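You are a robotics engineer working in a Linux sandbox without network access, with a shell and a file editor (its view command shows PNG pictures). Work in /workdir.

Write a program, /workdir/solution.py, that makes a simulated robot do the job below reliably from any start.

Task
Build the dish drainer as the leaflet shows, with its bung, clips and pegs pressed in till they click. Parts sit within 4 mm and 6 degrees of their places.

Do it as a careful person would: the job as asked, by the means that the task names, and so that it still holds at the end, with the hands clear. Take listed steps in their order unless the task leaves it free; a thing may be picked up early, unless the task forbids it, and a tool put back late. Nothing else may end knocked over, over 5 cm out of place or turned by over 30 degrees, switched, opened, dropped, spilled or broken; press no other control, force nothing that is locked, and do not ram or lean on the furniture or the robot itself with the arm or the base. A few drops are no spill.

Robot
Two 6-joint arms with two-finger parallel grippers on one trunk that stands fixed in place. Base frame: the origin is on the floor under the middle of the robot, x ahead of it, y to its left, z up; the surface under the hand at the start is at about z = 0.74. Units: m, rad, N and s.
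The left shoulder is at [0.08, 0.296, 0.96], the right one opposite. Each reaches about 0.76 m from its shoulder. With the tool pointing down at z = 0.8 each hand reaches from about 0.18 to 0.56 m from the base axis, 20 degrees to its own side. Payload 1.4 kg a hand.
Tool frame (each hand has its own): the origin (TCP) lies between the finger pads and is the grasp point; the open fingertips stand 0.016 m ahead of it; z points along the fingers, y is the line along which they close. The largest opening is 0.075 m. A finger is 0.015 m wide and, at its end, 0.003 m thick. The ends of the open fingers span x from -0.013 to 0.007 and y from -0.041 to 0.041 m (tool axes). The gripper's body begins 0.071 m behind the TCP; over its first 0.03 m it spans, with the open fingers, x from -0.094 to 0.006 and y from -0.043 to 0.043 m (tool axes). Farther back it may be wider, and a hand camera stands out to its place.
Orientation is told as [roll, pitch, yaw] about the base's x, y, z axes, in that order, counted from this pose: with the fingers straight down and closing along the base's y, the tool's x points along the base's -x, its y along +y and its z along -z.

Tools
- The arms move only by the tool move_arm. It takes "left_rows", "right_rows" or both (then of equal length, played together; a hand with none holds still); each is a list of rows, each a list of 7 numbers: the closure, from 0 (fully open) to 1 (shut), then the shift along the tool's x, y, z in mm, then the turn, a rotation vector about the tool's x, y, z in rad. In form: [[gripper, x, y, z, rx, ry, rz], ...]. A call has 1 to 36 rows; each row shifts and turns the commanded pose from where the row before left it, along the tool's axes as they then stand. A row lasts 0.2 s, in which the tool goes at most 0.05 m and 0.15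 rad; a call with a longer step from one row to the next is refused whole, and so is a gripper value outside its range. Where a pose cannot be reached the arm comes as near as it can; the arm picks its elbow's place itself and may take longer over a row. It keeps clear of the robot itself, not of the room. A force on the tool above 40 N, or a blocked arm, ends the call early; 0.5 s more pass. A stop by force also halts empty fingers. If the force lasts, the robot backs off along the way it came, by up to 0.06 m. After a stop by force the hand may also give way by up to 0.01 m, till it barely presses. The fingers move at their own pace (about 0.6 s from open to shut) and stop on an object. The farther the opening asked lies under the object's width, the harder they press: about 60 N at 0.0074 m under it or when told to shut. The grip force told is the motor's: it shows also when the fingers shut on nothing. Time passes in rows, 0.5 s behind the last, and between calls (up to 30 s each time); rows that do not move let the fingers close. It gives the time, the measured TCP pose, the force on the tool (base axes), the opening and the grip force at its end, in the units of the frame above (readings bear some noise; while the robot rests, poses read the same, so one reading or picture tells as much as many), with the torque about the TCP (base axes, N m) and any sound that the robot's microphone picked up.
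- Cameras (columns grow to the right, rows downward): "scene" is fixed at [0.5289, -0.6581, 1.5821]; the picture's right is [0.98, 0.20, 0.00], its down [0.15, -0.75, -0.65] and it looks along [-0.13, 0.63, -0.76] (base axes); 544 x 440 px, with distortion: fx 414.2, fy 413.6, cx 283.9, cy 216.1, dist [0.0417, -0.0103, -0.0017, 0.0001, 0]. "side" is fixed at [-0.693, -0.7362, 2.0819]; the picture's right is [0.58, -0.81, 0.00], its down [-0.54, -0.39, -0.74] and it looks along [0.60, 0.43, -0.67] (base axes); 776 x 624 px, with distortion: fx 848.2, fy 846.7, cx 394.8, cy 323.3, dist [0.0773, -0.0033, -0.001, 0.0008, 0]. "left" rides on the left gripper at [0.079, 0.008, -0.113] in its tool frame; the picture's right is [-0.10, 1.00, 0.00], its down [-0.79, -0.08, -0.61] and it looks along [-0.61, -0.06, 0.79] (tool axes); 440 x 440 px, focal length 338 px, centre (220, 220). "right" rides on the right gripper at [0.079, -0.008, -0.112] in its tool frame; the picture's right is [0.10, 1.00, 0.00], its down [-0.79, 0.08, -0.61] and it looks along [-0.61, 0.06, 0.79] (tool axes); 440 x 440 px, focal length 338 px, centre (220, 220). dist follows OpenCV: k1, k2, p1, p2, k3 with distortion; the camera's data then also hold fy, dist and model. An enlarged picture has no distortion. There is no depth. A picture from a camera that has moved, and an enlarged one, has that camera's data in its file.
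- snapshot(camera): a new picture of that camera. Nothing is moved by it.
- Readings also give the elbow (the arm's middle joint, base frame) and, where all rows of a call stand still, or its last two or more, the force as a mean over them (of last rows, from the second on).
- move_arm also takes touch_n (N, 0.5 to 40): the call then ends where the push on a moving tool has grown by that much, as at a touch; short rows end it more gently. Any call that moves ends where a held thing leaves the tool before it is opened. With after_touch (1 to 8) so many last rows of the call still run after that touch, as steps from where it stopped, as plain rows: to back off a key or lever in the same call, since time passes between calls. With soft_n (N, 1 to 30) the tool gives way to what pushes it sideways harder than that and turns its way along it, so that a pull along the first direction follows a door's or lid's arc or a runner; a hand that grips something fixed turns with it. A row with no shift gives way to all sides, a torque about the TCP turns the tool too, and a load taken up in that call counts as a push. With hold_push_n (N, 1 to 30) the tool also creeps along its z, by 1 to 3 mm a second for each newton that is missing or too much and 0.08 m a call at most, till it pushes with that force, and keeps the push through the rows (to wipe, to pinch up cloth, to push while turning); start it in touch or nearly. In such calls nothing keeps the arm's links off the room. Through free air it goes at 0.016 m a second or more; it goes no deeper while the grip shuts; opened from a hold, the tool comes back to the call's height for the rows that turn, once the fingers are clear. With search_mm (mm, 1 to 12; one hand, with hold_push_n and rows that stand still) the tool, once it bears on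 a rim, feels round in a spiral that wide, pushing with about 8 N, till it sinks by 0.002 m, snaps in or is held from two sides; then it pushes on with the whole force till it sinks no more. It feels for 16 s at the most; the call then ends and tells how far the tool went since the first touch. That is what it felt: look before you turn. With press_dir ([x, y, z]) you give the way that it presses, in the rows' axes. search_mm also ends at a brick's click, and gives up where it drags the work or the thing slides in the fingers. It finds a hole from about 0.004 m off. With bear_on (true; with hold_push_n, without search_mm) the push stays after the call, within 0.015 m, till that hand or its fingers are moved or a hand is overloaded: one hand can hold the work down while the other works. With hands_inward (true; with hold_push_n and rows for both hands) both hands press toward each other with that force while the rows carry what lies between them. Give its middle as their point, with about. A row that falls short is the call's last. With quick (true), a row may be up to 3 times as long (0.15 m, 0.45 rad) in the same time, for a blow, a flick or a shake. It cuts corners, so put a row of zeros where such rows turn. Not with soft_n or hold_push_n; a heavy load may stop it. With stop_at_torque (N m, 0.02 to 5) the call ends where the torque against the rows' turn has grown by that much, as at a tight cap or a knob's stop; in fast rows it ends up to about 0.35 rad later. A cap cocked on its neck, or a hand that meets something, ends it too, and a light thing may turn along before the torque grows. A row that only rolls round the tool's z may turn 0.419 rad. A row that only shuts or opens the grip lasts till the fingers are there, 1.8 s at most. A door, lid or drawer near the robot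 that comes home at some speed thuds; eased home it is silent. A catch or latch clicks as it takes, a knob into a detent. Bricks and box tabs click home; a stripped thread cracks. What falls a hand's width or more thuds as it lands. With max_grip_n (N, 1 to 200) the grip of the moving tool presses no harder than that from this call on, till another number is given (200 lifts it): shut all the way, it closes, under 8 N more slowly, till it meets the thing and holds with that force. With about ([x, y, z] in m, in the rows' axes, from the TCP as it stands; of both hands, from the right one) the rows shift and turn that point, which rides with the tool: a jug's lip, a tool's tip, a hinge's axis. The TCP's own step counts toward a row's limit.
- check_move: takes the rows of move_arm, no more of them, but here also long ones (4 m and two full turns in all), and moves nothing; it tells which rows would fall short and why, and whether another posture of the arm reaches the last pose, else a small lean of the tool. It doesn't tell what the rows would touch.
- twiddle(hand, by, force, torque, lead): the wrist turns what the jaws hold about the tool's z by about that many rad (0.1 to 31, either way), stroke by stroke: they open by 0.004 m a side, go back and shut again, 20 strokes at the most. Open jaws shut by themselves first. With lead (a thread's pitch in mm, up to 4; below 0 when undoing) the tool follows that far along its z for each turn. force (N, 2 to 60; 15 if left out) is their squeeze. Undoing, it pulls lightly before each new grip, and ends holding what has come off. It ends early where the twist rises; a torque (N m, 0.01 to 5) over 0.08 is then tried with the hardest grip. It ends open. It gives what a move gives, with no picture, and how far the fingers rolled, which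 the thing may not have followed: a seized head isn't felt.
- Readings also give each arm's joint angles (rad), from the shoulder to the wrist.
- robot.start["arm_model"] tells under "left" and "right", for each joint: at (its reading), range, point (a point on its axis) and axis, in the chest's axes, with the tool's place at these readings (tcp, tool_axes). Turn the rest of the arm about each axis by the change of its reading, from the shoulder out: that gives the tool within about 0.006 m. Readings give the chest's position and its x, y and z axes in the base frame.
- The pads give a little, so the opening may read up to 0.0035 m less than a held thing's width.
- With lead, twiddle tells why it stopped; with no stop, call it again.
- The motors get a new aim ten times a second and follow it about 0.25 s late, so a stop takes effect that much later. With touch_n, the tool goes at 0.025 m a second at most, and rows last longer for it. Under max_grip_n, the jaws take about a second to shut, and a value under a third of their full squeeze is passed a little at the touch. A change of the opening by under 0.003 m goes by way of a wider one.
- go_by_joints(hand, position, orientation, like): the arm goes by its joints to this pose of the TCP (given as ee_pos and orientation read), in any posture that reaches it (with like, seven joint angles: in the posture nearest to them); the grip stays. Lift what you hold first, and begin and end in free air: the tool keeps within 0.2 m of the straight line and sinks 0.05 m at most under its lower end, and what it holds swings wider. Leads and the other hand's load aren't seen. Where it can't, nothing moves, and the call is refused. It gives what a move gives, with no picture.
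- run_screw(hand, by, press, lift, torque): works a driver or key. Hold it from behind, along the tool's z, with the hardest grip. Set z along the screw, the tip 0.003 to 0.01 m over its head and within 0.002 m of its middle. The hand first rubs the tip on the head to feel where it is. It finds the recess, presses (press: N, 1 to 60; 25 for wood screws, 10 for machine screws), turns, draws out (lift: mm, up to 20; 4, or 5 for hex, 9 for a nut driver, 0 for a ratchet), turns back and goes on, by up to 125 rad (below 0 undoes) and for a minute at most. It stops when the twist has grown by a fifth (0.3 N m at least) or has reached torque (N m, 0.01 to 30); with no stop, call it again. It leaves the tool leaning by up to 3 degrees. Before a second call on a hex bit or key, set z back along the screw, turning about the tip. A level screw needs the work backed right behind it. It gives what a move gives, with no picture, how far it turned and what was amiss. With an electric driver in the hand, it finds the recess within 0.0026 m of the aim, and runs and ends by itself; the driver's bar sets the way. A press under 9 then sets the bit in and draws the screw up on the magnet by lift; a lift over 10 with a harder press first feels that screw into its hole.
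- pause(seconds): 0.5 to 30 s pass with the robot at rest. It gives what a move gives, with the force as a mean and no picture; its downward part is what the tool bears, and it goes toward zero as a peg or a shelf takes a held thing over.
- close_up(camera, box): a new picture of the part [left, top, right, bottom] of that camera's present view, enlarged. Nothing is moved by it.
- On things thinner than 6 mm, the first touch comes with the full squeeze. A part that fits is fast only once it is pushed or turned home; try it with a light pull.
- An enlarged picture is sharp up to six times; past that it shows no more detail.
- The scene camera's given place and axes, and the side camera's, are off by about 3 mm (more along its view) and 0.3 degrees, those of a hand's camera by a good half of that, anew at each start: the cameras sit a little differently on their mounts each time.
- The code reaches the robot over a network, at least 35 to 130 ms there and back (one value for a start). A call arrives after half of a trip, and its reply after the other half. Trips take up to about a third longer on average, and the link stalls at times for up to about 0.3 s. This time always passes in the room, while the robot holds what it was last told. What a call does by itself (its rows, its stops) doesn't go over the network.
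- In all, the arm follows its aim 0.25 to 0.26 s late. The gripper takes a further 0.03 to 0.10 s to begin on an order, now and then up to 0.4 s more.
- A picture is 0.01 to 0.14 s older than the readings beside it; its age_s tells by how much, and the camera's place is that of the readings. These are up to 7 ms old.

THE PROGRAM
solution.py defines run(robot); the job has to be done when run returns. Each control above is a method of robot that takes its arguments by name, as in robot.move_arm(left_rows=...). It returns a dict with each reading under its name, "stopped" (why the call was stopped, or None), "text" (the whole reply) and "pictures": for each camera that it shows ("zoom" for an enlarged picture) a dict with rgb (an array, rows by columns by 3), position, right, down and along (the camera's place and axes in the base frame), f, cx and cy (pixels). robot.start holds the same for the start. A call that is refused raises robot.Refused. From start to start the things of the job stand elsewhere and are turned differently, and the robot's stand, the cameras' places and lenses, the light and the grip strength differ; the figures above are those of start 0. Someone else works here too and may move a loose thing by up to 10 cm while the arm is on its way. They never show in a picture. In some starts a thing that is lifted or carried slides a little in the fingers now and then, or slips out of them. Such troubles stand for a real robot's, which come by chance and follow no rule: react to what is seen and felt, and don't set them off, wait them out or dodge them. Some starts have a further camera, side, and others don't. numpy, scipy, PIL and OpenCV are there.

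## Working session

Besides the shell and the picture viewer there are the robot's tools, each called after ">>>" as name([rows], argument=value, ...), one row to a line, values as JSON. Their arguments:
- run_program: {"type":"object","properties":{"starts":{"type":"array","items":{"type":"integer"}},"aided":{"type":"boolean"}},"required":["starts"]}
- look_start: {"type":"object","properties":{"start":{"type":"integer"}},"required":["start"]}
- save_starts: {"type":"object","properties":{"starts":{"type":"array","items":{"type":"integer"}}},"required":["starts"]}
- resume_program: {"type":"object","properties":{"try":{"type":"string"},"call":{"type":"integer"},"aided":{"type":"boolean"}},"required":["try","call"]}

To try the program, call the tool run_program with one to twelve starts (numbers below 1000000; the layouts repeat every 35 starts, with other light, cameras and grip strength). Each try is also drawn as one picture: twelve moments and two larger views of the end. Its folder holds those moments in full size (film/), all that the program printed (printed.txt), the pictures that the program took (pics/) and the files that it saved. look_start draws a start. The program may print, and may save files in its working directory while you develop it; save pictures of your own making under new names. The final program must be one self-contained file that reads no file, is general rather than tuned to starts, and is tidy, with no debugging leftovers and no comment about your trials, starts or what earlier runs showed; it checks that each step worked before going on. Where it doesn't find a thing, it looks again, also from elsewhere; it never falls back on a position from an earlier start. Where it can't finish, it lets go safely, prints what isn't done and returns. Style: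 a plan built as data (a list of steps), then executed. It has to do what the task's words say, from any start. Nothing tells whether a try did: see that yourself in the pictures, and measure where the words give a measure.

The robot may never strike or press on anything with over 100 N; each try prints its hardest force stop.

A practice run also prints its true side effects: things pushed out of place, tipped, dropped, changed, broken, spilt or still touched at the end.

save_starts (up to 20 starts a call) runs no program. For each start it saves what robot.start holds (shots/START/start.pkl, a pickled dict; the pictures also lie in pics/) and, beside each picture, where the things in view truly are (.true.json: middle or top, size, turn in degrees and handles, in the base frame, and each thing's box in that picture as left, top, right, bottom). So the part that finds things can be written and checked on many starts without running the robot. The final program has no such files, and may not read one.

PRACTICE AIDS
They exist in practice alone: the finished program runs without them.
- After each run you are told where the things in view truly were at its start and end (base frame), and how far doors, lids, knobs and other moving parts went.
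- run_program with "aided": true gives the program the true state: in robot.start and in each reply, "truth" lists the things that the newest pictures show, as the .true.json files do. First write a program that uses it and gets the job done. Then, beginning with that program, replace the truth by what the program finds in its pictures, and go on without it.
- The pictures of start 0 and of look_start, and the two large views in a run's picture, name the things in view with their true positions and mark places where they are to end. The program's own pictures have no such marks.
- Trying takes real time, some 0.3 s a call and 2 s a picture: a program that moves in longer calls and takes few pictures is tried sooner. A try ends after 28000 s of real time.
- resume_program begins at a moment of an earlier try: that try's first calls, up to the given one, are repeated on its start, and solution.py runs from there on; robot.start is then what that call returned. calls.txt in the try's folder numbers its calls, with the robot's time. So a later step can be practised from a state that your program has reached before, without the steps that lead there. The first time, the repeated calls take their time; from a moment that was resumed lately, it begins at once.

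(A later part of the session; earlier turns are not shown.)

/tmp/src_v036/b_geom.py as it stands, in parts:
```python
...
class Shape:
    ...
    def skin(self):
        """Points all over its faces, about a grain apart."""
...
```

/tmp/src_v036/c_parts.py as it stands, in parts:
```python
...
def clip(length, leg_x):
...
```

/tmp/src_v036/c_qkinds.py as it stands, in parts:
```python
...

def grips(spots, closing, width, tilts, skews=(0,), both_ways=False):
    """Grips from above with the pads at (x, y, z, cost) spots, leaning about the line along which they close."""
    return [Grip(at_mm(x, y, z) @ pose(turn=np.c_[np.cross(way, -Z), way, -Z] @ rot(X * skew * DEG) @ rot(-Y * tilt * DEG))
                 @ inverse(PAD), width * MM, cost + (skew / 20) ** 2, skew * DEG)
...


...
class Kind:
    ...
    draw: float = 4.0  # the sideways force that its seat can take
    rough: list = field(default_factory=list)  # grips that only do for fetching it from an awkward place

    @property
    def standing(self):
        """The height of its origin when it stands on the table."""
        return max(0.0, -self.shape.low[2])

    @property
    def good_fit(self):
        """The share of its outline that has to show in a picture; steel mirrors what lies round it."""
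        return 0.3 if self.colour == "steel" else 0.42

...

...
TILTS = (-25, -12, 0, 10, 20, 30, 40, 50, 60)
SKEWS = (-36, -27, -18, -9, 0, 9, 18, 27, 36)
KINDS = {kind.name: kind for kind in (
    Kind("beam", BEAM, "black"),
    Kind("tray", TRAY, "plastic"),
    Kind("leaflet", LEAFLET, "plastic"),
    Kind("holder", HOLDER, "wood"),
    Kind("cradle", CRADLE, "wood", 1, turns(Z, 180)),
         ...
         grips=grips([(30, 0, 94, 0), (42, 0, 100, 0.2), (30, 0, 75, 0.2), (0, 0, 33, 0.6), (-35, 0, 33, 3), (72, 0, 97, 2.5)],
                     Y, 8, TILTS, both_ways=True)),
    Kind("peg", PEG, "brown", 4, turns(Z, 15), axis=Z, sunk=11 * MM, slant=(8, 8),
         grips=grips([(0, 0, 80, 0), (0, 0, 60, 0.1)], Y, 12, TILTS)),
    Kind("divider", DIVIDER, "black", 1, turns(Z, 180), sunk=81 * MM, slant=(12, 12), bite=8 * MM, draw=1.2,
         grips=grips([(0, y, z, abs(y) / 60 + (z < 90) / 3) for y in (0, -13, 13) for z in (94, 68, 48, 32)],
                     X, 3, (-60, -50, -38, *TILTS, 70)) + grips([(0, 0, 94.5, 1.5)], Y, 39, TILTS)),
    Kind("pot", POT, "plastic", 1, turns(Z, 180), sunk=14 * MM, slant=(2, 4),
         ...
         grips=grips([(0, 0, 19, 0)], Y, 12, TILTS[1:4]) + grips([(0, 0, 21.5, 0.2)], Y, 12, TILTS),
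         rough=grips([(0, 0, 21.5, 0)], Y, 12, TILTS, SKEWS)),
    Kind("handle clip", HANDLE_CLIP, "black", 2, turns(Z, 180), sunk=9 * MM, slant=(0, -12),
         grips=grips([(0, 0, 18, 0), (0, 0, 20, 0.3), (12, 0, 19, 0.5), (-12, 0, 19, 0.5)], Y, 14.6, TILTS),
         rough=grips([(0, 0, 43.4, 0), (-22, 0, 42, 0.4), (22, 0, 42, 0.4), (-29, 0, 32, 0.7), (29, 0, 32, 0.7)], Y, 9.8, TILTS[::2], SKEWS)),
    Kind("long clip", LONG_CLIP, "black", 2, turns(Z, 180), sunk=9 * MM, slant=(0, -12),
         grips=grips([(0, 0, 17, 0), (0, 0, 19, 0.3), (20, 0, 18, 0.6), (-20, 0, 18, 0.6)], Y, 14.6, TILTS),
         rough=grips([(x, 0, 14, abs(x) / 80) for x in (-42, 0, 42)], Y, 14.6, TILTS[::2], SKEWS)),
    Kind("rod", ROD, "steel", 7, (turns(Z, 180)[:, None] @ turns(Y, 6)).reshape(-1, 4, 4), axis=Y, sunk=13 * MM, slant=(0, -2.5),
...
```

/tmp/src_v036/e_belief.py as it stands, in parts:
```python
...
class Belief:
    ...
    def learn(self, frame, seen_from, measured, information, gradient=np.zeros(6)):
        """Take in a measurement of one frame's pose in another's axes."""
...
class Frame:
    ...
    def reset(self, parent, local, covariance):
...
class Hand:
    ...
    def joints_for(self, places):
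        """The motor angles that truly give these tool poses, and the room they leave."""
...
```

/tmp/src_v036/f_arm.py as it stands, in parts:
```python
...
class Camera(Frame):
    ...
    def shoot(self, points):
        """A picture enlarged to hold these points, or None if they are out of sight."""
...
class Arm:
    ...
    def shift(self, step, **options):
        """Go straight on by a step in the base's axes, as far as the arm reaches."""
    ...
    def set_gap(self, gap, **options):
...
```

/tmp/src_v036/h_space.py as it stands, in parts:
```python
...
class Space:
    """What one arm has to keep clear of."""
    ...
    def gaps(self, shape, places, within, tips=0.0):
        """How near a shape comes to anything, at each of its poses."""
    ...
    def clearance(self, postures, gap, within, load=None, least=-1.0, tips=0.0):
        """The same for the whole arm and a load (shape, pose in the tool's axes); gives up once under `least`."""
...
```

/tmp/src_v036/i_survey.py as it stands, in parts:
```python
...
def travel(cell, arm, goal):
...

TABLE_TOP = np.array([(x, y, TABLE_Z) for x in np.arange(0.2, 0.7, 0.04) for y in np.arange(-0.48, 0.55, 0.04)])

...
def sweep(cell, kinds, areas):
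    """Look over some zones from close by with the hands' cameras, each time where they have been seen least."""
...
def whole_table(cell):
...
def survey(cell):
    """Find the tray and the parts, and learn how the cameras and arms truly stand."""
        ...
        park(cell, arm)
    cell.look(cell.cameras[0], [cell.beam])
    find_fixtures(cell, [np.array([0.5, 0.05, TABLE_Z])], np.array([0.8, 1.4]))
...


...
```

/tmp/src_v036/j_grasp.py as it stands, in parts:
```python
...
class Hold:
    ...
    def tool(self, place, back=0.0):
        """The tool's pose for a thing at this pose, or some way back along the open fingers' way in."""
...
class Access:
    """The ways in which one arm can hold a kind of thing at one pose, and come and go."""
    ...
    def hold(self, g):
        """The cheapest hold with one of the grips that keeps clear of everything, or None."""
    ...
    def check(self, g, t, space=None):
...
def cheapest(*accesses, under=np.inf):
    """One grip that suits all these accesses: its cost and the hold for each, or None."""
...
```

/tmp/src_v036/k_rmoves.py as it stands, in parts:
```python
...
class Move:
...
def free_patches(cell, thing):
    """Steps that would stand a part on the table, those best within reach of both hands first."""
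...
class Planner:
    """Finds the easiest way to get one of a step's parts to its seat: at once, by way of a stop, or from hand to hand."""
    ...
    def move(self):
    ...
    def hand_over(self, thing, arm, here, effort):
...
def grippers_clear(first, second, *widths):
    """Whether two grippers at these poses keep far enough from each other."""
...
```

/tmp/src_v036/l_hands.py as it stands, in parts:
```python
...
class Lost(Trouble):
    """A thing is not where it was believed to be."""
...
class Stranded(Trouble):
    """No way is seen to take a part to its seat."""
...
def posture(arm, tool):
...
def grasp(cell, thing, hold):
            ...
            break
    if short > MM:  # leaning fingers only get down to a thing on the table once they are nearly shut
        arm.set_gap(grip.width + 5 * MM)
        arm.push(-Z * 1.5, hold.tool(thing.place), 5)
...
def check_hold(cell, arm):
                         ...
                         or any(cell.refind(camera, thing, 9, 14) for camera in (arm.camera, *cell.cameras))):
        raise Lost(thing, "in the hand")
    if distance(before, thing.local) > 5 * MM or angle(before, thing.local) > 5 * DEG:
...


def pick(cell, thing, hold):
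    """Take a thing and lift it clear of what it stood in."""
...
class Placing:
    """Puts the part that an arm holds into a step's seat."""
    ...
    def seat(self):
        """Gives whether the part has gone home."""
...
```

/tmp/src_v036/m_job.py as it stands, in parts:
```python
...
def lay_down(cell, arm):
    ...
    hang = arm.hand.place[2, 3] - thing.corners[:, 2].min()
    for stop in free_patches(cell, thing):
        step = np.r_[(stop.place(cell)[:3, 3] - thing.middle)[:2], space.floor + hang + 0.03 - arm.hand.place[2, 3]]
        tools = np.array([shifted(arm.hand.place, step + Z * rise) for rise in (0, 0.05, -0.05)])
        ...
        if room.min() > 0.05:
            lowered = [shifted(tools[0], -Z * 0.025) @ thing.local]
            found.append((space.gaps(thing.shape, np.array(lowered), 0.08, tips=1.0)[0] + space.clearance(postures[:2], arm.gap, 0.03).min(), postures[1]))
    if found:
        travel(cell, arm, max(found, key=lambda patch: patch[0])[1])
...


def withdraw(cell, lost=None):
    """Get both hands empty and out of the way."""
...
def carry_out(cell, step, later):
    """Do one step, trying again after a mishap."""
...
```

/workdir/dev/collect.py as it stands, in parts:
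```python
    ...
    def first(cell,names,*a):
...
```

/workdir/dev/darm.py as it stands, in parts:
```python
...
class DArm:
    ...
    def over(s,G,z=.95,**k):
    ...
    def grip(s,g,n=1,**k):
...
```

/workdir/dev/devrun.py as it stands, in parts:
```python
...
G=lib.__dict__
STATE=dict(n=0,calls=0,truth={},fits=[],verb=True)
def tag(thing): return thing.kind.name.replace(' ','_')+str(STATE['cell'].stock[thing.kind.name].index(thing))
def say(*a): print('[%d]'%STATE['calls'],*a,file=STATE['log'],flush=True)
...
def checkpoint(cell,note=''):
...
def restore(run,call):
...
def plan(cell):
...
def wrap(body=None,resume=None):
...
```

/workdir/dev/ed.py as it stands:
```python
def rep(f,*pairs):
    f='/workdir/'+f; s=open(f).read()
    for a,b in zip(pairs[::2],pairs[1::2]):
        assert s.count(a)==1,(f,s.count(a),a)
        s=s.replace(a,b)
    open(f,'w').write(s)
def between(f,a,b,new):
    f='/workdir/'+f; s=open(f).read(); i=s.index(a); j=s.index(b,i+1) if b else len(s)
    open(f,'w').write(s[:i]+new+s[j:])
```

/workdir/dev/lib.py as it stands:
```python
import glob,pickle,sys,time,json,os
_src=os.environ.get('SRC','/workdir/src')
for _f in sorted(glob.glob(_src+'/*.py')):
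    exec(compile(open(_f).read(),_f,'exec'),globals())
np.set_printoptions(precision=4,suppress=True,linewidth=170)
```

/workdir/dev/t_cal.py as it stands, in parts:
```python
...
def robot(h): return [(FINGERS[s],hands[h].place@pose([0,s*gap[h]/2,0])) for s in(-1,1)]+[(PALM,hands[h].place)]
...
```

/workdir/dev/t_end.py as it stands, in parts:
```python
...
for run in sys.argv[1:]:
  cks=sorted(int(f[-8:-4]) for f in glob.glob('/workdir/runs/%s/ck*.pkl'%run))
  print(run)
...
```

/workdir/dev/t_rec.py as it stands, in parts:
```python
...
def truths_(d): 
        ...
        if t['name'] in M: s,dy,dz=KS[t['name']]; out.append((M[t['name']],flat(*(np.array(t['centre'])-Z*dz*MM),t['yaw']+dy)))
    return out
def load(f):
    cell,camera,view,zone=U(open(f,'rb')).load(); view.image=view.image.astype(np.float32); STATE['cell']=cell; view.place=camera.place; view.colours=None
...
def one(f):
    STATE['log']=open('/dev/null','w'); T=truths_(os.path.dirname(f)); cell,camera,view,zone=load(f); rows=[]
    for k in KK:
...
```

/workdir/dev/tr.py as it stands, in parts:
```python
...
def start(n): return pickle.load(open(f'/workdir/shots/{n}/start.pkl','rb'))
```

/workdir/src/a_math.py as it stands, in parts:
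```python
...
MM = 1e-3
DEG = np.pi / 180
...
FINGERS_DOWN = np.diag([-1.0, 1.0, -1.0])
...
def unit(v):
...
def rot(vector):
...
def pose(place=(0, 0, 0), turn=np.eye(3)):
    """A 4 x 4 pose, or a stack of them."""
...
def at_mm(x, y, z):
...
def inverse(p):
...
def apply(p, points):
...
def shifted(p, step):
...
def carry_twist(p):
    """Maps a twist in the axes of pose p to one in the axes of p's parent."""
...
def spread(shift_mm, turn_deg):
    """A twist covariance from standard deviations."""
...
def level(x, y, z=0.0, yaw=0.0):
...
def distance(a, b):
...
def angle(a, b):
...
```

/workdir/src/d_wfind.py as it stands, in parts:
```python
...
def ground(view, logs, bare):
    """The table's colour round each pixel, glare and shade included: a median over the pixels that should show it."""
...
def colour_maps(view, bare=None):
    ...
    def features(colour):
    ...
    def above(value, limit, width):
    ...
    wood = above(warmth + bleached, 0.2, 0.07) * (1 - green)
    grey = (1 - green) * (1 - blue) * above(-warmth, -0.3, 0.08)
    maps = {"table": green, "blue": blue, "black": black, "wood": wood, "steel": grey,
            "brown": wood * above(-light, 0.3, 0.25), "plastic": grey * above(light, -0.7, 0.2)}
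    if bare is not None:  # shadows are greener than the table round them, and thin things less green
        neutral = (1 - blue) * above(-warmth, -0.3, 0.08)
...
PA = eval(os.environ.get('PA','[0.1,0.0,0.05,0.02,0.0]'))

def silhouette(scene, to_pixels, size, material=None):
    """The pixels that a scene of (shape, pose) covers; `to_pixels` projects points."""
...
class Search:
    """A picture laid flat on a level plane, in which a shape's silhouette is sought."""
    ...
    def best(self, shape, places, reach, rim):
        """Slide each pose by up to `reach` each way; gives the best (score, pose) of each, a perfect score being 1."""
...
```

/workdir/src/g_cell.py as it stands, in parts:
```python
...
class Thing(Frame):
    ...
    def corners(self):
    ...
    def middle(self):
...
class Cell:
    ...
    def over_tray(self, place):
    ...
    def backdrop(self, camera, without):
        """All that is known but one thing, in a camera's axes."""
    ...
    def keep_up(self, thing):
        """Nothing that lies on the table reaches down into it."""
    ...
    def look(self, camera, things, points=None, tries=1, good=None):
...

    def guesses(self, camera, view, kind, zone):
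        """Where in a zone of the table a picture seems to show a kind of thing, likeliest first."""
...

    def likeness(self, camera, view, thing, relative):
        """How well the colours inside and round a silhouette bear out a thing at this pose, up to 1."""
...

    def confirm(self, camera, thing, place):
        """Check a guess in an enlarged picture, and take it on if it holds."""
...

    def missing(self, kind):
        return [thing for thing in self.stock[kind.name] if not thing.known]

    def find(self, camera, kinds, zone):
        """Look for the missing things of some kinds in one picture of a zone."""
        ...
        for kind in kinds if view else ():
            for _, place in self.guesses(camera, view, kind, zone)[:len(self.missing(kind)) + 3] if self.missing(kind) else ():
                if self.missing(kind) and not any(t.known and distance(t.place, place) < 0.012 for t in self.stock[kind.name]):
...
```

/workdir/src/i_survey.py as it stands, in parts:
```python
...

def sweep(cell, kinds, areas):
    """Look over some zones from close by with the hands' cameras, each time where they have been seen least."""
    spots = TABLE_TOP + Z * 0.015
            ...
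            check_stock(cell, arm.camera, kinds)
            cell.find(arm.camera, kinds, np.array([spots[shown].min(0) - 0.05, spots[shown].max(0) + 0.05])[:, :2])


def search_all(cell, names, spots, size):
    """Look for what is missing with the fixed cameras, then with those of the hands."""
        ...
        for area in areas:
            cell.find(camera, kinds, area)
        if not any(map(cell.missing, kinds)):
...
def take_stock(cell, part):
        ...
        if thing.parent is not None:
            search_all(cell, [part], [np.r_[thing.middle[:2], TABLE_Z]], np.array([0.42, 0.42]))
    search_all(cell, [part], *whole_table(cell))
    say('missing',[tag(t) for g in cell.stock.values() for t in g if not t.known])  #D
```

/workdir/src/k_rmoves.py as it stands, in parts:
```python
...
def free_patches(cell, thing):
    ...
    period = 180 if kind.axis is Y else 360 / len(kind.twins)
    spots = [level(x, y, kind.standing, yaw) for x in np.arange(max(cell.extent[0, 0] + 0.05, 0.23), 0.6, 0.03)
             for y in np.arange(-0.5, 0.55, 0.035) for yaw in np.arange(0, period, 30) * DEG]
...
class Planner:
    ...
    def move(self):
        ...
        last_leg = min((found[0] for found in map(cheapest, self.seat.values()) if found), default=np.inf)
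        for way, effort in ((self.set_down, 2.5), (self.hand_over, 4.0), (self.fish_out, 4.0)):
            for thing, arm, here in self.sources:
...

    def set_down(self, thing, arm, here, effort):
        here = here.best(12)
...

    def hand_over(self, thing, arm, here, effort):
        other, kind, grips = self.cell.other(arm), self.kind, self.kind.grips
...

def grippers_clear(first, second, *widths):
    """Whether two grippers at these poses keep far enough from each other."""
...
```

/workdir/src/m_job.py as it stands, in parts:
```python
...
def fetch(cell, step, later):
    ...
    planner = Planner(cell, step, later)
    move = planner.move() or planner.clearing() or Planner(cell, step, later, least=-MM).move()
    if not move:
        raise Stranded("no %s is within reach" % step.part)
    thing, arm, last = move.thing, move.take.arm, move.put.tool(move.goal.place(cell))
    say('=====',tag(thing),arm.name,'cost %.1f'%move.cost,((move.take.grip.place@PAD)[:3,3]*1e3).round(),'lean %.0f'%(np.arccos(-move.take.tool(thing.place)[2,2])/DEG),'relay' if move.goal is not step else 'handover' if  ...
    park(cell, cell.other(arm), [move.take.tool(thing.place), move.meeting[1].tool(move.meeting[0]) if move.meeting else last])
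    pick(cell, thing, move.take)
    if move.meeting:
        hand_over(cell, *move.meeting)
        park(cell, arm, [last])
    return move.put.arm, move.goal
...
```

View /workdir/pics/m.png

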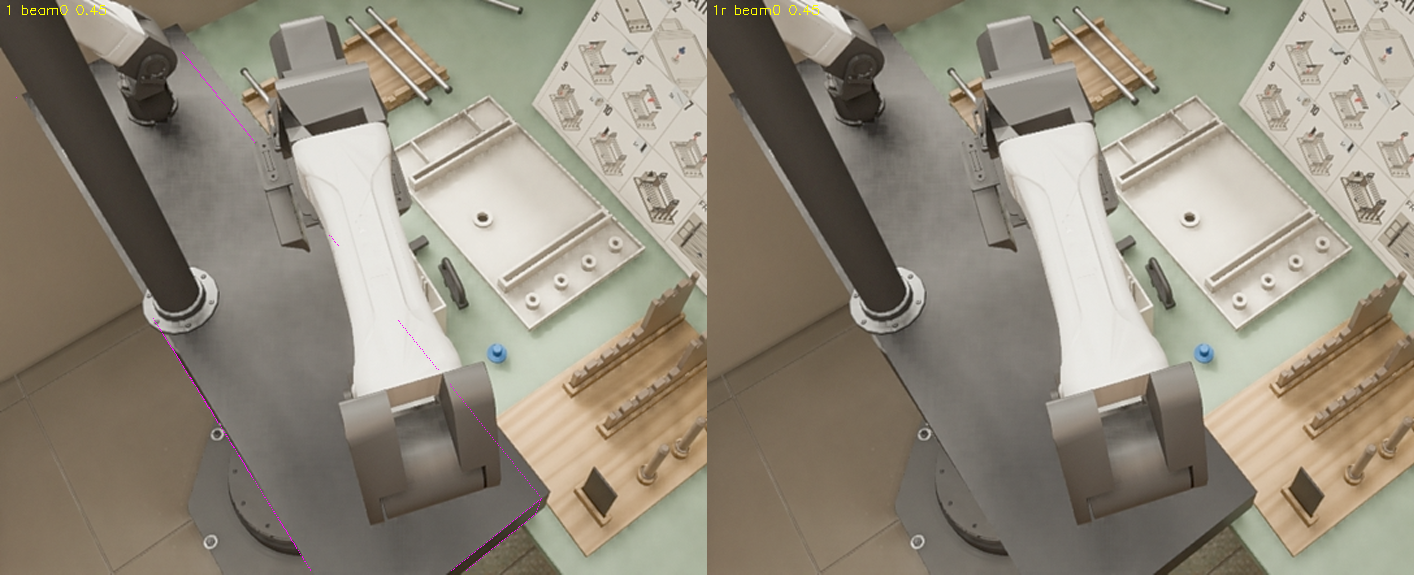

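```bash
cd /workdir/dev && python - <<'E'
from ed import *
rep('src/i_survey.py','cell.look(cell.cameras[0], [cell.beam])','cell.look(cell.cameras[0], [cell.beam], tries=3, good=0.58)','np.arange(0.2, 0.7, 0.04) for y in np.arange(-0.48, 0.55, 0.04)','np.arange(0.18, 0.72, 0.04) for y in np.arange(-0.52, 0.6, 0.04)')
rep('src/d_wfind.py','above(-warmth, -0.3, 0.08)\n        tint','above(-warmth, -PA[5], 0.08)\n        tint')
rep('dev/t_rec.py',"    return out\ndef load","    return [(a,shifted(p,X*.017*d.endswith('52'))) for a,p in out]\ndef load")
E
export OMP_NUM_THREADS=1; for p in [0.2,0,0.06,0.02,-0.1,0.5] [0.15,0,0.04,0.02,-1,0.5] [0.15,0.1,0.03,0.015,-1,0.5] ; do echo $p; PA=$p python t_rec.py long_clip,handle_clip; done;  PA=[0.15,0.1,0.04,0.02,-1,0.5] python t_rec.py rod
```

```text
[0.2,0,0.06,0.02,-0.1,0.5]
long clip    scene  n  33 recall 1.00 med 0.76 false/view 3.40 t 0.63
long clip    side   n  28 recall 0.86 med 0.66 false/view 3.22 t 0.67
long clip    left   n  55 recall 0.93 med 0.79 false/view 1.94 t 0.37
handle clip  scene  n  36 recall 1.00 med 0.77 false/view 3.06 t 0.21
handle clip  side   n  29 recall 0.90 med 0.70 false/view 2.69 t 0.17
handle clip  left   n  60 recall 0.93 med 0.67 false/view 1.86 t 0.11
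[0.15,0,0.04,0.02,-1,0.5]
long clip    scene  n  33 recall 0.97 med 0.75 false/view 3.69 t 0.55
long clip    side   n  28 recall 0.89 med 0.63 false/view 3.64 t 0.61
long clip    left   n  55 recall 0.95 med 0.77 false/view 2.70 t 0.34
handle clip  scene  n  36 recall 1.00 med 0.77 false/view 3.42 t 0.21
handle clip  side   n  29 recall 0.90 med 0.74 false/view 3.25 t 0.18
handle clip  left   n  60 recall 0.97 med 0.69 false/view 2.32 t 0.11
[0.15,0.1,0.03,0.015,-1,0.5]
long clip    scene  n  33 recall 0.97 med 0.74 false/view 3.75 t 0.69
long clip    side   n  28 recall 0.86 med 0.59 false/view 3.83 t 0.76
long clip    left   n  55 recall 0.98 med 0.73 false/view 2.96 t 0.42
handle clip  scene  n  36 recall 1.00 med 0.71 false/view 3.65 t 0.28
handle clip  side   n  29 recall 0.93 med 0.69 false/view 3.53 t 0.26
handle clip  left   n  60 recall 0.98 med 0.69 false/view 2.67 t 0.15
rod          scene  n  25 recall 0.88 med 0.65 false/view 3.22 t 2.41
rod          side   n  16 recall 1.00 med 0.68 false/view 3.06 t 2.41
rod          left   n  23 recall 0.78 med 0.53 false/view 1.57 t 1.27
```

```bash
cd /workdir/dev && python - <<'E'
from ed import *
between('src/d_wfind.py','    if bare is not None:','def silhouette(','''    if bare is not None:  # shadows are greener than the table round them, and thin things less green, even if they shine
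        tint, _, light = features(logs - ground(view, logs, bare))
        thin = above(np.maximum(-0.15 * light, 0.05 * light) - tint, 0.04, 0.02) * (1 - blue)
        maps.update({name: np.where(bare > 0, thin * above(-warmth, -0.5, 0.08), maps[name]) for name in ("steel", "black")})
        maps["brown"] = np.where(bare > 0, np.maximum(thin * above(warmth, 0.15, 0.07), maps["brown"]), maps["brown"])
    return maps


''')
rep('src/c_qkinds.py','''def grips(spots, closing, width, tilts, skews=(0,), both_ways=False):
    """Grips from above with''','''def grips(spots, closing, width, tilts, skews=(0,), both_ways=False, down=-Z):
    """Grips with''','np.c_[np.cross(way, -Z), way, -Z]','np.c_[np.cross(way, down), way, down]',
'''awkward place

    @property
    def standing(self):
        """The height of its origin when it stands on the table."""
        return max(0.0, -self.shape.low[2])
''','''awkward place
    falls: tuple = ()  # the turns (degrees) in which it may lie after a fall
    prone: list = field(default_factory=list)  # the grips for it then

    @cached_property
    def rests(self):
        """Its poses on a level floor with its middle over the origin: upright, then fallen."""
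        places = pose(turn=rot(np.array([(0, 0, 0), *self.falls]) * DEG))
        return [shifted(place, -np.r_[(place[:3, :3] @ self.shape.middle)[:2], min(0, *apply(place, self.shape.corners)[:, 2])])
                for place in places]
''',
'''SKEWS = (''','''LOW_TILTS = (-15, 0, 15, 30)
SKEWS = (''',
'''                     Y, 8, TILTS, both_ways=True)),''','''                     Y, 8, TILTS, both_ways=True),
         falls=((90, 0, 0), (-90, 0, 0)),
         prone=[grip for face in (1, -1) for grip in grips([(x, face * y, LOW_TOP / 2, y / 5 - x / 50) for x in (-12, -38, -64) for y in (3.7, 5)],
                                                           Z, LOW_TOP, LOW_TILTS, both_ways=True, down=-Y * face)]),''',
'''         grips=grips([(0, 0, 80, 0), (0, 0, 60, 0.1)], Y, 12, TILTS)),''','''         grips=grips([(0, 0, 60, 0), (0, 0, 80, 0.1)], Y, 12, TILTS), falls=((0, 91.4, 0),),
         prone=grips([(x, 0, z, x / 5) for x in (1.5, 4) for z in (24, 36, 48, 90)], Y, 12, LOW_TILTS, both_ways=True, down=-X)),''',
''' + grips([(0, 0, 94.5, 1.5)], Y, 39, TILTS)),''',''' + grips([(0, 0, 94.5, 1.5)], Y, 39, TILTS),
         falls=((0, 90, 0),), prone=grips([(5.5, 0, z, 0) for z in (15, 35, 55)], Y, 39, (0,), both_ways=True, down=-X)),''',
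'''TILTS, SKEWS)),
    Kind("handle''','''TILTS, SKEWS), falls=((0, 116.6, 0), (0, 39, 0))),
    Kind("handle''',
'''Y, 9.8, TILTS[::2], SKEWS)),''','''Y, 9.8, TILTS[::2], SKEWS),
         falls=((92, 0, 0),),
         prone=grips([(x, y, 27, y / 5) for x in (-29, 29) for y in (1, 3.5)], X, 9.8, LOW_TILTS, both_ways=True, down=-Y)),''',
'''Y, 14.6, TILTS[::2], SKEWS)),''','''Y, 14.6, TILTS[::2], SKEWS),
         falls=((90, 0, 0), (0, 180, 0)),
         prone=grips([(x, y, 13.35, y / 5) for x in (-42, 42) for y in (0.5, 3)], Z, 7.7, LOW_TILTS, both_ways=True, down=-Y)
         + grips([(x, 0, z, 0) for x in (-42, 42) for z in (9.5, 7)], Y, 14.6, (*LOW_TILTS, 45), both_ways=True, down=Z)),''')
between('src/g_cell.py','    def guesses(','    def likeness(','''    def guesses(self, camera, view, kind, zone, fallen=False):
        """Where in a zone of the table a picture seems to show a kind of thing, likeliest first."""
        shape, floor, found = self.missing(kind)[0].shape, self.table.place[2, 3], []
        sizes = np.sort(shape.high - shape.low)
        step, pitch = np.clip(sizes[1] / 12, 1.5 * MM, 5 * MM), max(0.06, sizes[1] * 0.7)
        view.place, suits = camera.place, self.suits(camera, view, kind.colour)
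        for rest in kind.rests if fallen else kind.rests[:1]:
            period = 360 if rest[2, 2] < 0.99 else 180 if kind.axis is Y else 360 / len(kind.twins)
            yaws = np.arange(0, period, np.clip(sizes[1] / sizes[2] * 60, 4, 8)) * DEG
            search = Search(view, suits, zone.mean(0), np.ptp(zone, axis=0) / 2, floor + apply(rest, shape.middle[None])[0, 2], step)
            spots = search.spots(pitch, sizes[1] * min(sizes[2], pitch) * 0.3)
            found += search.best(shape, [level(x, y, floor, yaw) @ rest for x, y in spots for yaw in yaws], pitch * 0.6, 4 * step)
        kept = []
        for score, place in sorted(found, key=lambda guess: -guess[0]):
            on_table = ((place[:2, 3] > self.extent[0] - 0.01) & (place[:2, 3] < self.extent[1] + 0.01)).all()
            if score > 0.3 and on_table and all(distance(place, other) > 0.03 or angle(place @ kind.twins, other).min() > 0.4 for _, other in kept):
                kept.append((score, place))
        return sorted(kept, key=lambda guess: 0.2 * self.over_tray(guess[1]) - guess[0])

''')
between('src/g_cell.py','    def confirm(','    def missing(','''    def merit(self, camera, view, thing, fit):
        """How well a picture bears out a fit: about 1.6 for the true thing, and 0 if its edges alone rule it out."""
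        sound = fit.score > thing.kind.good_fit and fit.ends > self.GOOD_ENDS and fit.count >= self.ENOUGH_EDGE
        return fit.score + fit.ends + self.likeness(camera, view, thing, fit.place) / 2 if sound else 0.0

    def rival_merit(self, camera, view, thing, fit):
        """How well the same blot in a picture does for the other kind of clip."""
        rival = self.stock["long clip" if thing.kind.name == "handle clip" else "handle clip"][0]
        others = self.backdrop(camera, thing)
        fits = [Fit(view, [(rival.shape, fit.place @ at_mm(x, 0, 0))] + others, spread(np.array([5, 2, 1]), 2)) for x in (-16, 0, 16)]
        return self.merit(camera, view, rival, max(fits, key=lambda other: other.score + other.ends / 3))

    def bed(self, shape, place, rise):
        """How high over the table a guess lies on known things, if it is moved by `rise` for each metre."""
        def depths(height):
            spots = apply(shifted(place, rise * height), shape.skin[::5])
            return np.min([t.shape.distance(apply(inverse(t.place), spots), 0.02) for t in self.things], 0)

        if depths(0).min() > 4 * MM:
            return 0.0
        return next((height for height in np.arange(7, 30, 3) * MM if (depths(height) < -MM).mean() < 0.06), 7 * MM)

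    def confirm(self, camera, thing, place):
        """Check a guess in an enlarged picture, and take it on if it holds."""
        rise = camera.place[:3, 3] - apply(place, thing.shape.middle[None])[0]
        rise /= rise[2]
        height = self.bed(thing.shape, place, rise) if thing.kind.grips else 0.0
        lean = 0.5 + height / MM / 2 if height else 0.2 if place[2, 2] > 0.99 else 1.5
        lifted = np.r_[rise * (5 * MM + height / 3 if height else 0.3 * MM), 0, 0, 0]
        upright = carry_twist(pose(thing.shape.middle, place[:3, :3].T))

        def doubt(shift_mm, turn_deg):
            return upright @ (spread(np.array([shift_mm, shift_mm, 0.1]), np.array([lean, lean, turn_deg])) + np.outer(lifted, lifted)) @ upright.T

        before = thing.parent, thing.local
        thing.reset(self.table, inverse(self.table.place) @ shifted(place, rise * height), doubt(40, 20))
        view = camera.shoot(np.vstack([thing.corners + step * 0.015 for step in (X, Y, -X, -Y)]))
        askew = np.sqrt(np.diag(self.belief.doubt(self.table, camera)[1])[3:].mean()) / DEG
        fit = view and self.fit(camera, view, thing, doubt(7, 5) + spread(2.3 + 3 * askew, 0.2 + askew), tries=5 + int(3 * askew))
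        merit = self.merit(camera, view, thing, fit) if fit else 0.0
        if merit > 1.05 and not (thing.kind.straddles and self.rival_merit(camera, view, thing, fit) > merit):
            self.belief.learn(thing, camera, fit.place, fit.information, fit.gradient)
            self.keep_up(thing)
            thing.known = True
        else:
            thing.reset(*before, doubt(5, 3))
        say('     confirm',tag(thing),thing.known,'merit %.2f'%merit,(apply(place,thing.shape.middle[None])[0]*1e3).round(),'up',place[2,:3].round(1),'h %.0f'%(height*1e3))  #D

''')
rep('src/g_cell.py','def find(self, camera, kinds, zone):','def find(self, camera, kinds, zone, fallen):','self.guesses(camera, view, kind, zone)[','self.guesses(camera, view, kind, zone, fallen)[')
rep('src/i_survey.py','def sweep(cell, kinds, areas):','def sweep(cell, kinds, areas, fallen):','+ 0.05])[:, :2])','+ 0.05])[:, :2], fallen)',
 'def search_all(cell, names, spots, size):','def search_all(cell, names, spots, size, fallen=False):','cell.find(camera, kinds, area)','cell.find(camera, kinds, area, fallen)','    sweep(cell, kinds, areas)\n','    sweep(cell, kinds, areas, fallen)\n',
 'np.array([0.42, 0.42]))\n    search_all(cell, [part], *whole_table(cell))','np.array([0.42, 0.42]), fallen=True)\n    search_all(cell, [part], *whole_table(cell), fallen=True)')
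rep('src/k_rmoves.py','level(x, y, kind.standing, yaw) for x','level(x, y, 0, yaw) @ kind.rests[0] for x',
'(self.fish_out, 4.0)):','(self.fish_out, 4.0), (self.right_up, 4.0)):',
'''    def set_down(self''','''    def fallen(self, thing, arm):
        """The best ways for an arm to take a part that has fallen over."""
        return thing.place[2, 2] < 0.7 and self.kind.prone and Access(self.spaces[arm], self.kind, thing.place, self.kind.prone).best(16)

    def right_up(self, thing, arm, _, effort):
        """Pass a fallen part to the other hand, half way to upright."""
        here = self.fallen(thing, arm)
        if here:
            up = unit(Z + thing.place[2, :3] + 0.2 * X * (thing.place[2, 2] < -0.9))
            self.hand_over(thing, arm, here, effort, rot(unit(np.cross(up, Z)) * np.arccos(up[2])))

    def nearer(self):
        """A move that only takes up a fallen part, to lay it where both hands can get at it."""
        found = [(cheapest(here), thing) for thing, arm, _ in self.sources if (here := self.fallen(thing, arm))]
        return min((Move(cost, thing, hold, None, None) for (cost, hold), thing in found), key=lambda move: move.cost, default=None)

    def set_down(self''')
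between('src/k_rmoves.py','    def hand_over(self','def grippers_clear','''    def hand_over(self, thing, arm, here, effort, turn=np.eye(3)):
        other, kind = self.cell.other(arm), self.kind
        there = self.seat[other]
        ends = [cheapest(access) for access in (here, there)]
        if not all(ends) or effort + ends[0][0] + ends[1][0] + 1 > self.bound:
            return
        for access in (here, there):
            for g in np.flatnonzero(np.isfinite(access.bounds)):
                access.hold(g)
        taking, putting = ([grip.cost for grip in access.grips] + access.bounds for access in (here, there))
        stations = [level(x, y, 0.95, yaw) @ pose(turn=turn) for x in (0.3, 0.38) for y in (-0.06, 0.06) for yaw in np.arange(0, 360, 30) * DEG]
        meetings = [[Access(access.space, kind, place, access.grips, aloft=True) for access in (here, there)] for place in stations]
        costs = np.array([(taking + give.bounds / 2)[:, None] + putting + take.bounds / 2 for give, take in meetings])
        tries = {}
        for index in np.argsort(costs, axis=None):
            m, g, h = np.unravel_index(index, costs.shape)
            if effort + costs[m, g, h] + 0.5 > self.bound:
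                break
            (give, take), first, second = meetings[m], here.grips[g], there.grips[h]
            s, t = give.costs[g].argmin(), take.costs[h].argmin()
            if (g, s, h, t) not in tries:
                tries[g, s, h, t] = 5 * grippers_clear(kind.twins[s] @ first.place, kind.twins[t] @ second.place, first.width, second.width)
            if not tries[g, s, h, t]:
                continue
            tries[g, s, h, t] -= 1
            bodies = [a.body(a.hand.joints_for(tool)[0], grip.width) for a, tool, grip in ((arm, give.tools[g, s], first), (other, take.tools[h, t], second))]
            holds = [access.check(i, j, Space(self.cell, a, self.cell.arms, body))
                     for access, i, j, a, body in ((give, g, s, arm, bodies[1]), (take, h, t, other, bodies[0]))]
            cost = all(holds) and effort + taking[g] + putting[h] + (holds[0].cost + holds[1].cost) / 2
            if cost and cost < self.bound:
                self.best = Move(cost, thing, here.hold(g), there.hold(h), self.step, (stations[m], *holds))


''')
rep('src/m_job.py','''least=-MM).move()
    if not move:
        raise Stranded("no %s is within reach" % step.part)
    thing, arm, last = move.thing, move.take.arm, move.put.tool(move.goal.place(cell))
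''','''least=-MM).move() or planner.nearer()
    if not move:
        raise Stranded("no %s is within reach" % step.part)
    thing, arm = move.thing, move.take.arm
    last = move.put.tool(move.goal.place(cell)) if move.put else level(0.35, 0, TABLE_Z) @ pose(turn=FINGERS_DOWN)
''','''    pick(cell, thing, move.take)
''','''    pick(cell, thing, move.take)
    if not move.put:
        raise Lost(thing, "held fit to be seated")
''')
E
grep -n "standing\|def level\|def carry_twist" -A0 ../src/*.py; sed -n '/^def level/,/^def /p;/^def carry_twist/,/^def /p' ../src/a_math.py; python --version
```

```text
../src/a_math.py:74:def carry_twist(p):
--
../src/a_math.py:87:def level(x, y, z=0.0, yaw=0.0):
def carry_twist(p):
    """Maps a twist in the axes of pose p to one in the axes of p's parent."""
    out = np.zeros((6, 6))
    out[:3, :3] = out[3:, 3:] = p[:3, :3]
    out[:3, 3:] = np.cross(p[:3, 3], p[:3, :3].T).T
    return out


def spread(shift_mm, turn_deg):
def level(x, y, z=0.0, yaw=0.0):
    return pose((x, y, z), rot(Z * yaw))


def distance(a, b):
Python 3.13.15
```

```bash
cd /workdir/dev && python - <<'E'
from ed import *
rep('src/c_qkinds.py','(0, 39, 0)','(0, 51, 0)','(92, 0, 0)','(93, 0, 0)')
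rep('src/m_job.py','''    for stop in free_patches(cell, thing):
        step =''','''    for rank, stop in enumerate(free_patches(cell, thing)):
        step =''','''            lowered = [shifted(tools[0], -Z * 0.025) @ thing.local]
            found.append((space.gaps(thing.shape, np.array(lowered), 0.08, tips=1.0)[0] + space.clearance(postures[:2], arm.gap, 0.03).min(), postures[1]))
''','''            gap = space.gaps(thing.shape, (shifted(tools[0], -Z * 0.025) @ thing.local)[None], 0.05, tips=1.0)[0]
            found.append((gap + space.clearance(postures[:2], arm.gap, 0.03).min() - 0.4 * MM * rank, postures[1]))
''')
E
cat > t_prone.py <<'E'
"""t_prone.py part n: planner on fallen parts"""
from devrun import *
from multiprocessing import Pool
import re
part=sys.argv[1].replace('_',' ')
def one(seed):
    rng=np.random.default_rng(seed); run='035_start%d'%rng.choice([3,24,26,27,28,29,30,31,32]); STATE['log']=open('/dev/null','w')
    calls=[int(m) for m in re.findall(r'\[(\d+)\] ===== %s'%sys.argv[1],open('/workdir/runs/%s/log.txt'%run).read())]
    cks=sorted(int(f[-8:-4]) for f in glob.glob('/workdir/runs/%s/ck*.pkl'%run)); c=rng.choice(calls); cell=restore(run,max(k for k in cks if k<=c))
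    PL=plan(cell); i=[s.thing is None for s in PL].index(True); step=PL[i]; kind=KINDS[step.part]
    if step.part!=part: return 'skip'
    loose=[t for t in cell.stock[part] if not t.fitted]; t=loose[0]
    for o in loose[1:]: o.fitted=True
    t.known=False
    for k in range(200):
        mid=(step.place(cell) if rng.random()<.6 else t.place)[:2,3]+rng.normal(0,.05,2); r=rng.integers(1,len(kind.rests))
        p=level(*mid,.74,rng.uniform(0,6.28))@kind.rests[r]
        for h in np.arange(0,.02,.001):
            q=shifted(p,Z*h)
            if min(o.shape.distance(apply(inverse(o.place)@q,t.shape.skin),.02).min() for o in cell.things)>0: break
        else: continue
        if mid[0]>cell.extent[0,0]+.04: break
    t.reset(cell.table,inverse(cell.table.place)@q,spread(1,1)); t.known=True
    t0=time.time(); pl=Planner(cell,step,PL[i+1:]); m=pl.move() or Planner(cell,step,PL[i+1:],least=-MM).move() or pl.nearer()
    return '%s r%d h%.0f %s %s %.0fs'%(mid.round(2),r,h*1e3,'none' if not m else m.take.arm.name[0]+('-nearer' if not m.put else '-hand' if m.meeting else '-relay' if m.goal is not step else '-direct'),'%.1f'%m.cost if m else '',time.time()-t0)
print(part,'; '.join(Pool(2).map(one,range(int(sys.argv[2])),1)))
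E
export OMP_NUM_THREADS=1; for p in peg long_clip handle_clip side divider bung; do timeout 280 python t_prone.py $p 10; done
```

```text
peg [ 0.7  -0.23] r1 h8 r-nearer 2.9 1s; [ 0.65 -0.42] r1 h7 r-hand 8.5 1s; [ 0.64 -0.32] r1 h8 r-hand 9.2 1s; [ 0.61 -0.04] r1 h12 r-hand 9.2 1s; [ 0.37 -0.  ] r1 h14 r-hand 5.9 1s; [ 0.37 -0.05] r1 h14 l-hand 5.9 1s; [ 0.4  -0.11] r1 h0 l-hand 5.9 2s; [ 0.5  -0.36] r1 h8 r-hand 6.5 1s; [ 0.47 -0.27] r1 h15 r-direct 2.9 0s; [ 0.4  -0.08] r1 h0 r-hand 6.3 1s
long clip [ 0.37 -0.07] r2 h0 r-hand 7.0 1s; [ 0.38 -0.14] r1 h0 r-hand 8.4 1s; [ 0.45 -0.09] r1 h14 r-hand 8.6 1s; [ 0.46 -0.01] r1 h18 r-hand 8.0 2s; [ 0.29 -0.09] r2 h10 r-hand 8.5 1s; [0.27 0.01] r2 h0 r-hand 7.2 2s; [ 0.39 -0.07] r1 h0 r-hand 8.2 1s; [0.41 0.02] r2 h13 none  1s; [0.26 0.31] r2 h12 l-hand 6.8 1s; [0.41 0.15] r2 h14 l-hand 8.8 1s
handle clip [0.44 0.17] r1 h15 none  1s; [ 0.53 -0.14] r1 h18 r-hand 9.6 0s; [ 0.54 -0.09] r1 h8 none  1s; [0.42 0.12] r1 h15 r-hand 9.5 3s; [0.61 0.27] r1 h12 l-relay 14.7 2s; [ 0.32 -0.  ] r1 h0 r-hand 9.0 1s; [0.65 0.22] r1 h14 none  0s; [ 0.26 -0.13] r1 h0 l-hand 9.0 1s; [ 0.26 -0.04] r1 h0 l-hand 8.0 1s; [ 0.39 -0.02] r1 h0 r-hand 9.0 1s
side [ 0.51 -0.06] r2 h18 r-hand 8.3 0s; [0.64 0.03] r1 h13 none  0s; [0.54 0.14] r2 h11 l-nearer 1.9 0s; [ 0.46 -0.12] r1 h14 none  1s; [ 0.39 -0.03] r1 h19 l-hand 9.0 1s; [ 0.54 -0.09] r2 h19 none  0s; [0.43 0.13] r1 h17 r-hand 10.0 1s; [0.48 0.03] r1 h13 l-hand 8.3 1s; [0.51 0.14] r2 h15 l-nearer 1.8 0s; [ 0.56 -0.15] r1 h19 none  0s
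divider [0.41 0.18] r1 h15 none  1s; [0.47 0.04] r1 h15 none  1s; [ 0.5  -0.35] r1 h8 r-hand 11.4 1s; [0.41 0.27] r1 h0 none  1s; [0.56 0.31] r1 h0 none  1s; [0.45 0.24] r1 h0 none  1s; [0.43 0.18] r1 h0 none  1s; [0.33 0.15] r1 h14 l-direct 3.9 0s; [0.43 0.33] r1 h0 none  1s; [0.48 0.21] r1 h14 l-nearer 0.4 0s
bung [0.5  0.14] r2 h5 l-direct 2.5 0s; [ 0.51 -0.5 ] r2 h0 r-direct 3.6 0s; [0.45 0.12] r1 h11 none  1s; [0.49 0.11] r1 h5 none  0s; [0.51 0.17] r2 h6 l-direct 1.5 0s; [0.29 0.12] r2 h0 l-direct 2.5 1s; [0.39 0.03] r2 h0 r-direct 2.3 0s; [0.43 0.04] r2 h11 l-direct 3.2 1s; [0.23 0.08] r1 h0 none  1s; [0.43 0.07] r2 h0 l-direct 2.2 0s
```

```bash
cd /workdir/dev && cat > /tmp/d.py <<'E'
import sys; sys.path.insert(0,'/workdir/dev')
from devrun import *
STATE['log']=sys.stdout
cks=sorted(int(f[-8:-4]) for f in glob.glob('/workdir/runs/035_start24/ck*.pkl')); cell=restore('035_start24',cks[-3]); PL=plan(cell); print([s.part for s in PL if not s.thing])
t=cell.stock['divider'][0]; k=t.kind; t.reset(cell.table,level(.33,.2,0,1)@k.rests[1],spread(1,1)); t.fitted=False
arm=cell.arms[0]; sp=Space(cell,arm,[cell.other(arm)]); A=Access(sp,k,t.place,k.prone); print(A.costs.round(1),[bool(A.hold(g)) for g in range(len(k.prone))])
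g,tt=np.unravel_index(A.costs.argmin(),A.costs.shape); q=arm.hand.joints_for(A.tools[g,tt][None])[0]; print([sp.gaps(s,p,.02,.0015*(i<2)) for i,(s,p) in enumerate(arm.body(q,.059))], A.tools[g,tt][:3,3], sp.floor)
E
python /tmp/d.py
```

```text
['divider']
[[inf 0.2]
 [inf 0.1]
 [inf 0.2]
 [inf 0.1]
 [inf 0.3]
 [inf 0.1]] [True, True, False, False, False, False]
[array([0.0045]), array([0.0028]), array([0.02]), array([0.02]), array([-0.0391]), array([0.02]), array([0.02])] [0.3111 0.1705 0.7553] 0.7392754002557425
```

```bash
cd /workdir/dev && python - <<'E'
from ed import *
rep('src/c_qkinds.py','''         falls=((0, 90, 0),), prone=grips([(5.5, 0, z, 0) for z in (15, 35, 55)], Y, 39, (0,), both_ways=True, down=-X)),''',
'''         falls=((0, 90, 0),),
         prone=grips([(x, 0, z, x - 5) for x in (5.8, 7) for z in (15, 35, 55)], Y, 39, (-10, 0, 10), both_ways=True, down=-X)),''')
rep('src/l_hands.py','''    if short > MM:  # leaning fingers only get down to a thing on the table once they are nearly shut
''','''    if short > MM or thing.corners[:, 2].max() < tips + 4 * MM:  # the fingers have to get right down, and can once nearly shut
''')
E
export OMP_NUM_THREADS=1; timeout 280 python t_prone.py divider 12
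cat > drop.py <<'E'
"""drop tests: fetch a part, let it fall on purpose (practice only), and recover"""
import sys; sys.path.insert(0,'/workdir/dev')
from devrun import *
def body(cell):
    PL=plan(cell); survey(cell); rng=np.random.default_rng(int(abs(cell.robot.start['left_ee_pos'][0])*1e5)); STATE['cap']=1100
    by=lambda n:[s for s in PL if s.part==n]
    todo=[by('peg')[1],by('side')[0],by('side')[1],by('long clip')[0],by('handle clip')[1],by('pot')[0],by('divider')[0]]
    drops=[todo[0],todo[3],todo[4],todo[6]]+([todo[2]] if rng.random()<.4 else [])
    put0=G['put']
    def put_(cell,arm,step):
        if step in drops:
            drops.remove(step); p=Placing(cell,arm,step); h=step.depth+rng.uniform(.02,.06)
            off=np.r_[rng.normal(0,.03,2),0]+(X*-.13 if step.part in('side','divider') else 0)
            q,room=arm.hand.joints_for(shifted(p.tool(h),off)[None])
            try: travel(cell,arm,q[0] if room[0]>.05 else posture(arm,p.tool(h)))
            except Trouble: pass
            say('DROP',tag(arm.held)); arm.set_gap(.04); arm.shift(Z*.04,pace=.02); arm.set_gap(0); arm.dropped=True
            raise Lost(arm.held,'in the hand')
        return put0(cell,arm,step)
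    G['put']=put_
    for s in todo:
        if any(not h.thing for h in s.hosts): continue
        try: carry_out(cell,s,[]); say('DONE',s.part)
        except Trouble as e:
            say('GAVE UP',s.part,e); checkpoint(cell,'gave up'); withdraw(cell)
run=wrap(body)
E
cp drop.py ../solution.py
```

```text
divider [0.41 0.18] r1 h15 none  2s; [0.47 0.04] r1 h15 l-nearer 2.1 2s; [ 0.5  -0.35] r1 h8 r-hand 12.1 1s; [0.41 0.27] r1 h0 none  2s; [0.56 0.31] r1 h0 none  1s; [0.45 0.24] r1 h0 none  2s; [0.43 0.18] r1 h0 none  1s; [0.33 0.15] r1 h14 l-direct 3.9 0s; [0.43 0.33] r1 h0 none  1s; [0.48 0.21] r1 h14 l-nearer 1.2 1s; [0.43 0.29] r1 h0 none  2s; [ 0.42 -0.47] r1 h8 r-hand 10.8 1s
```

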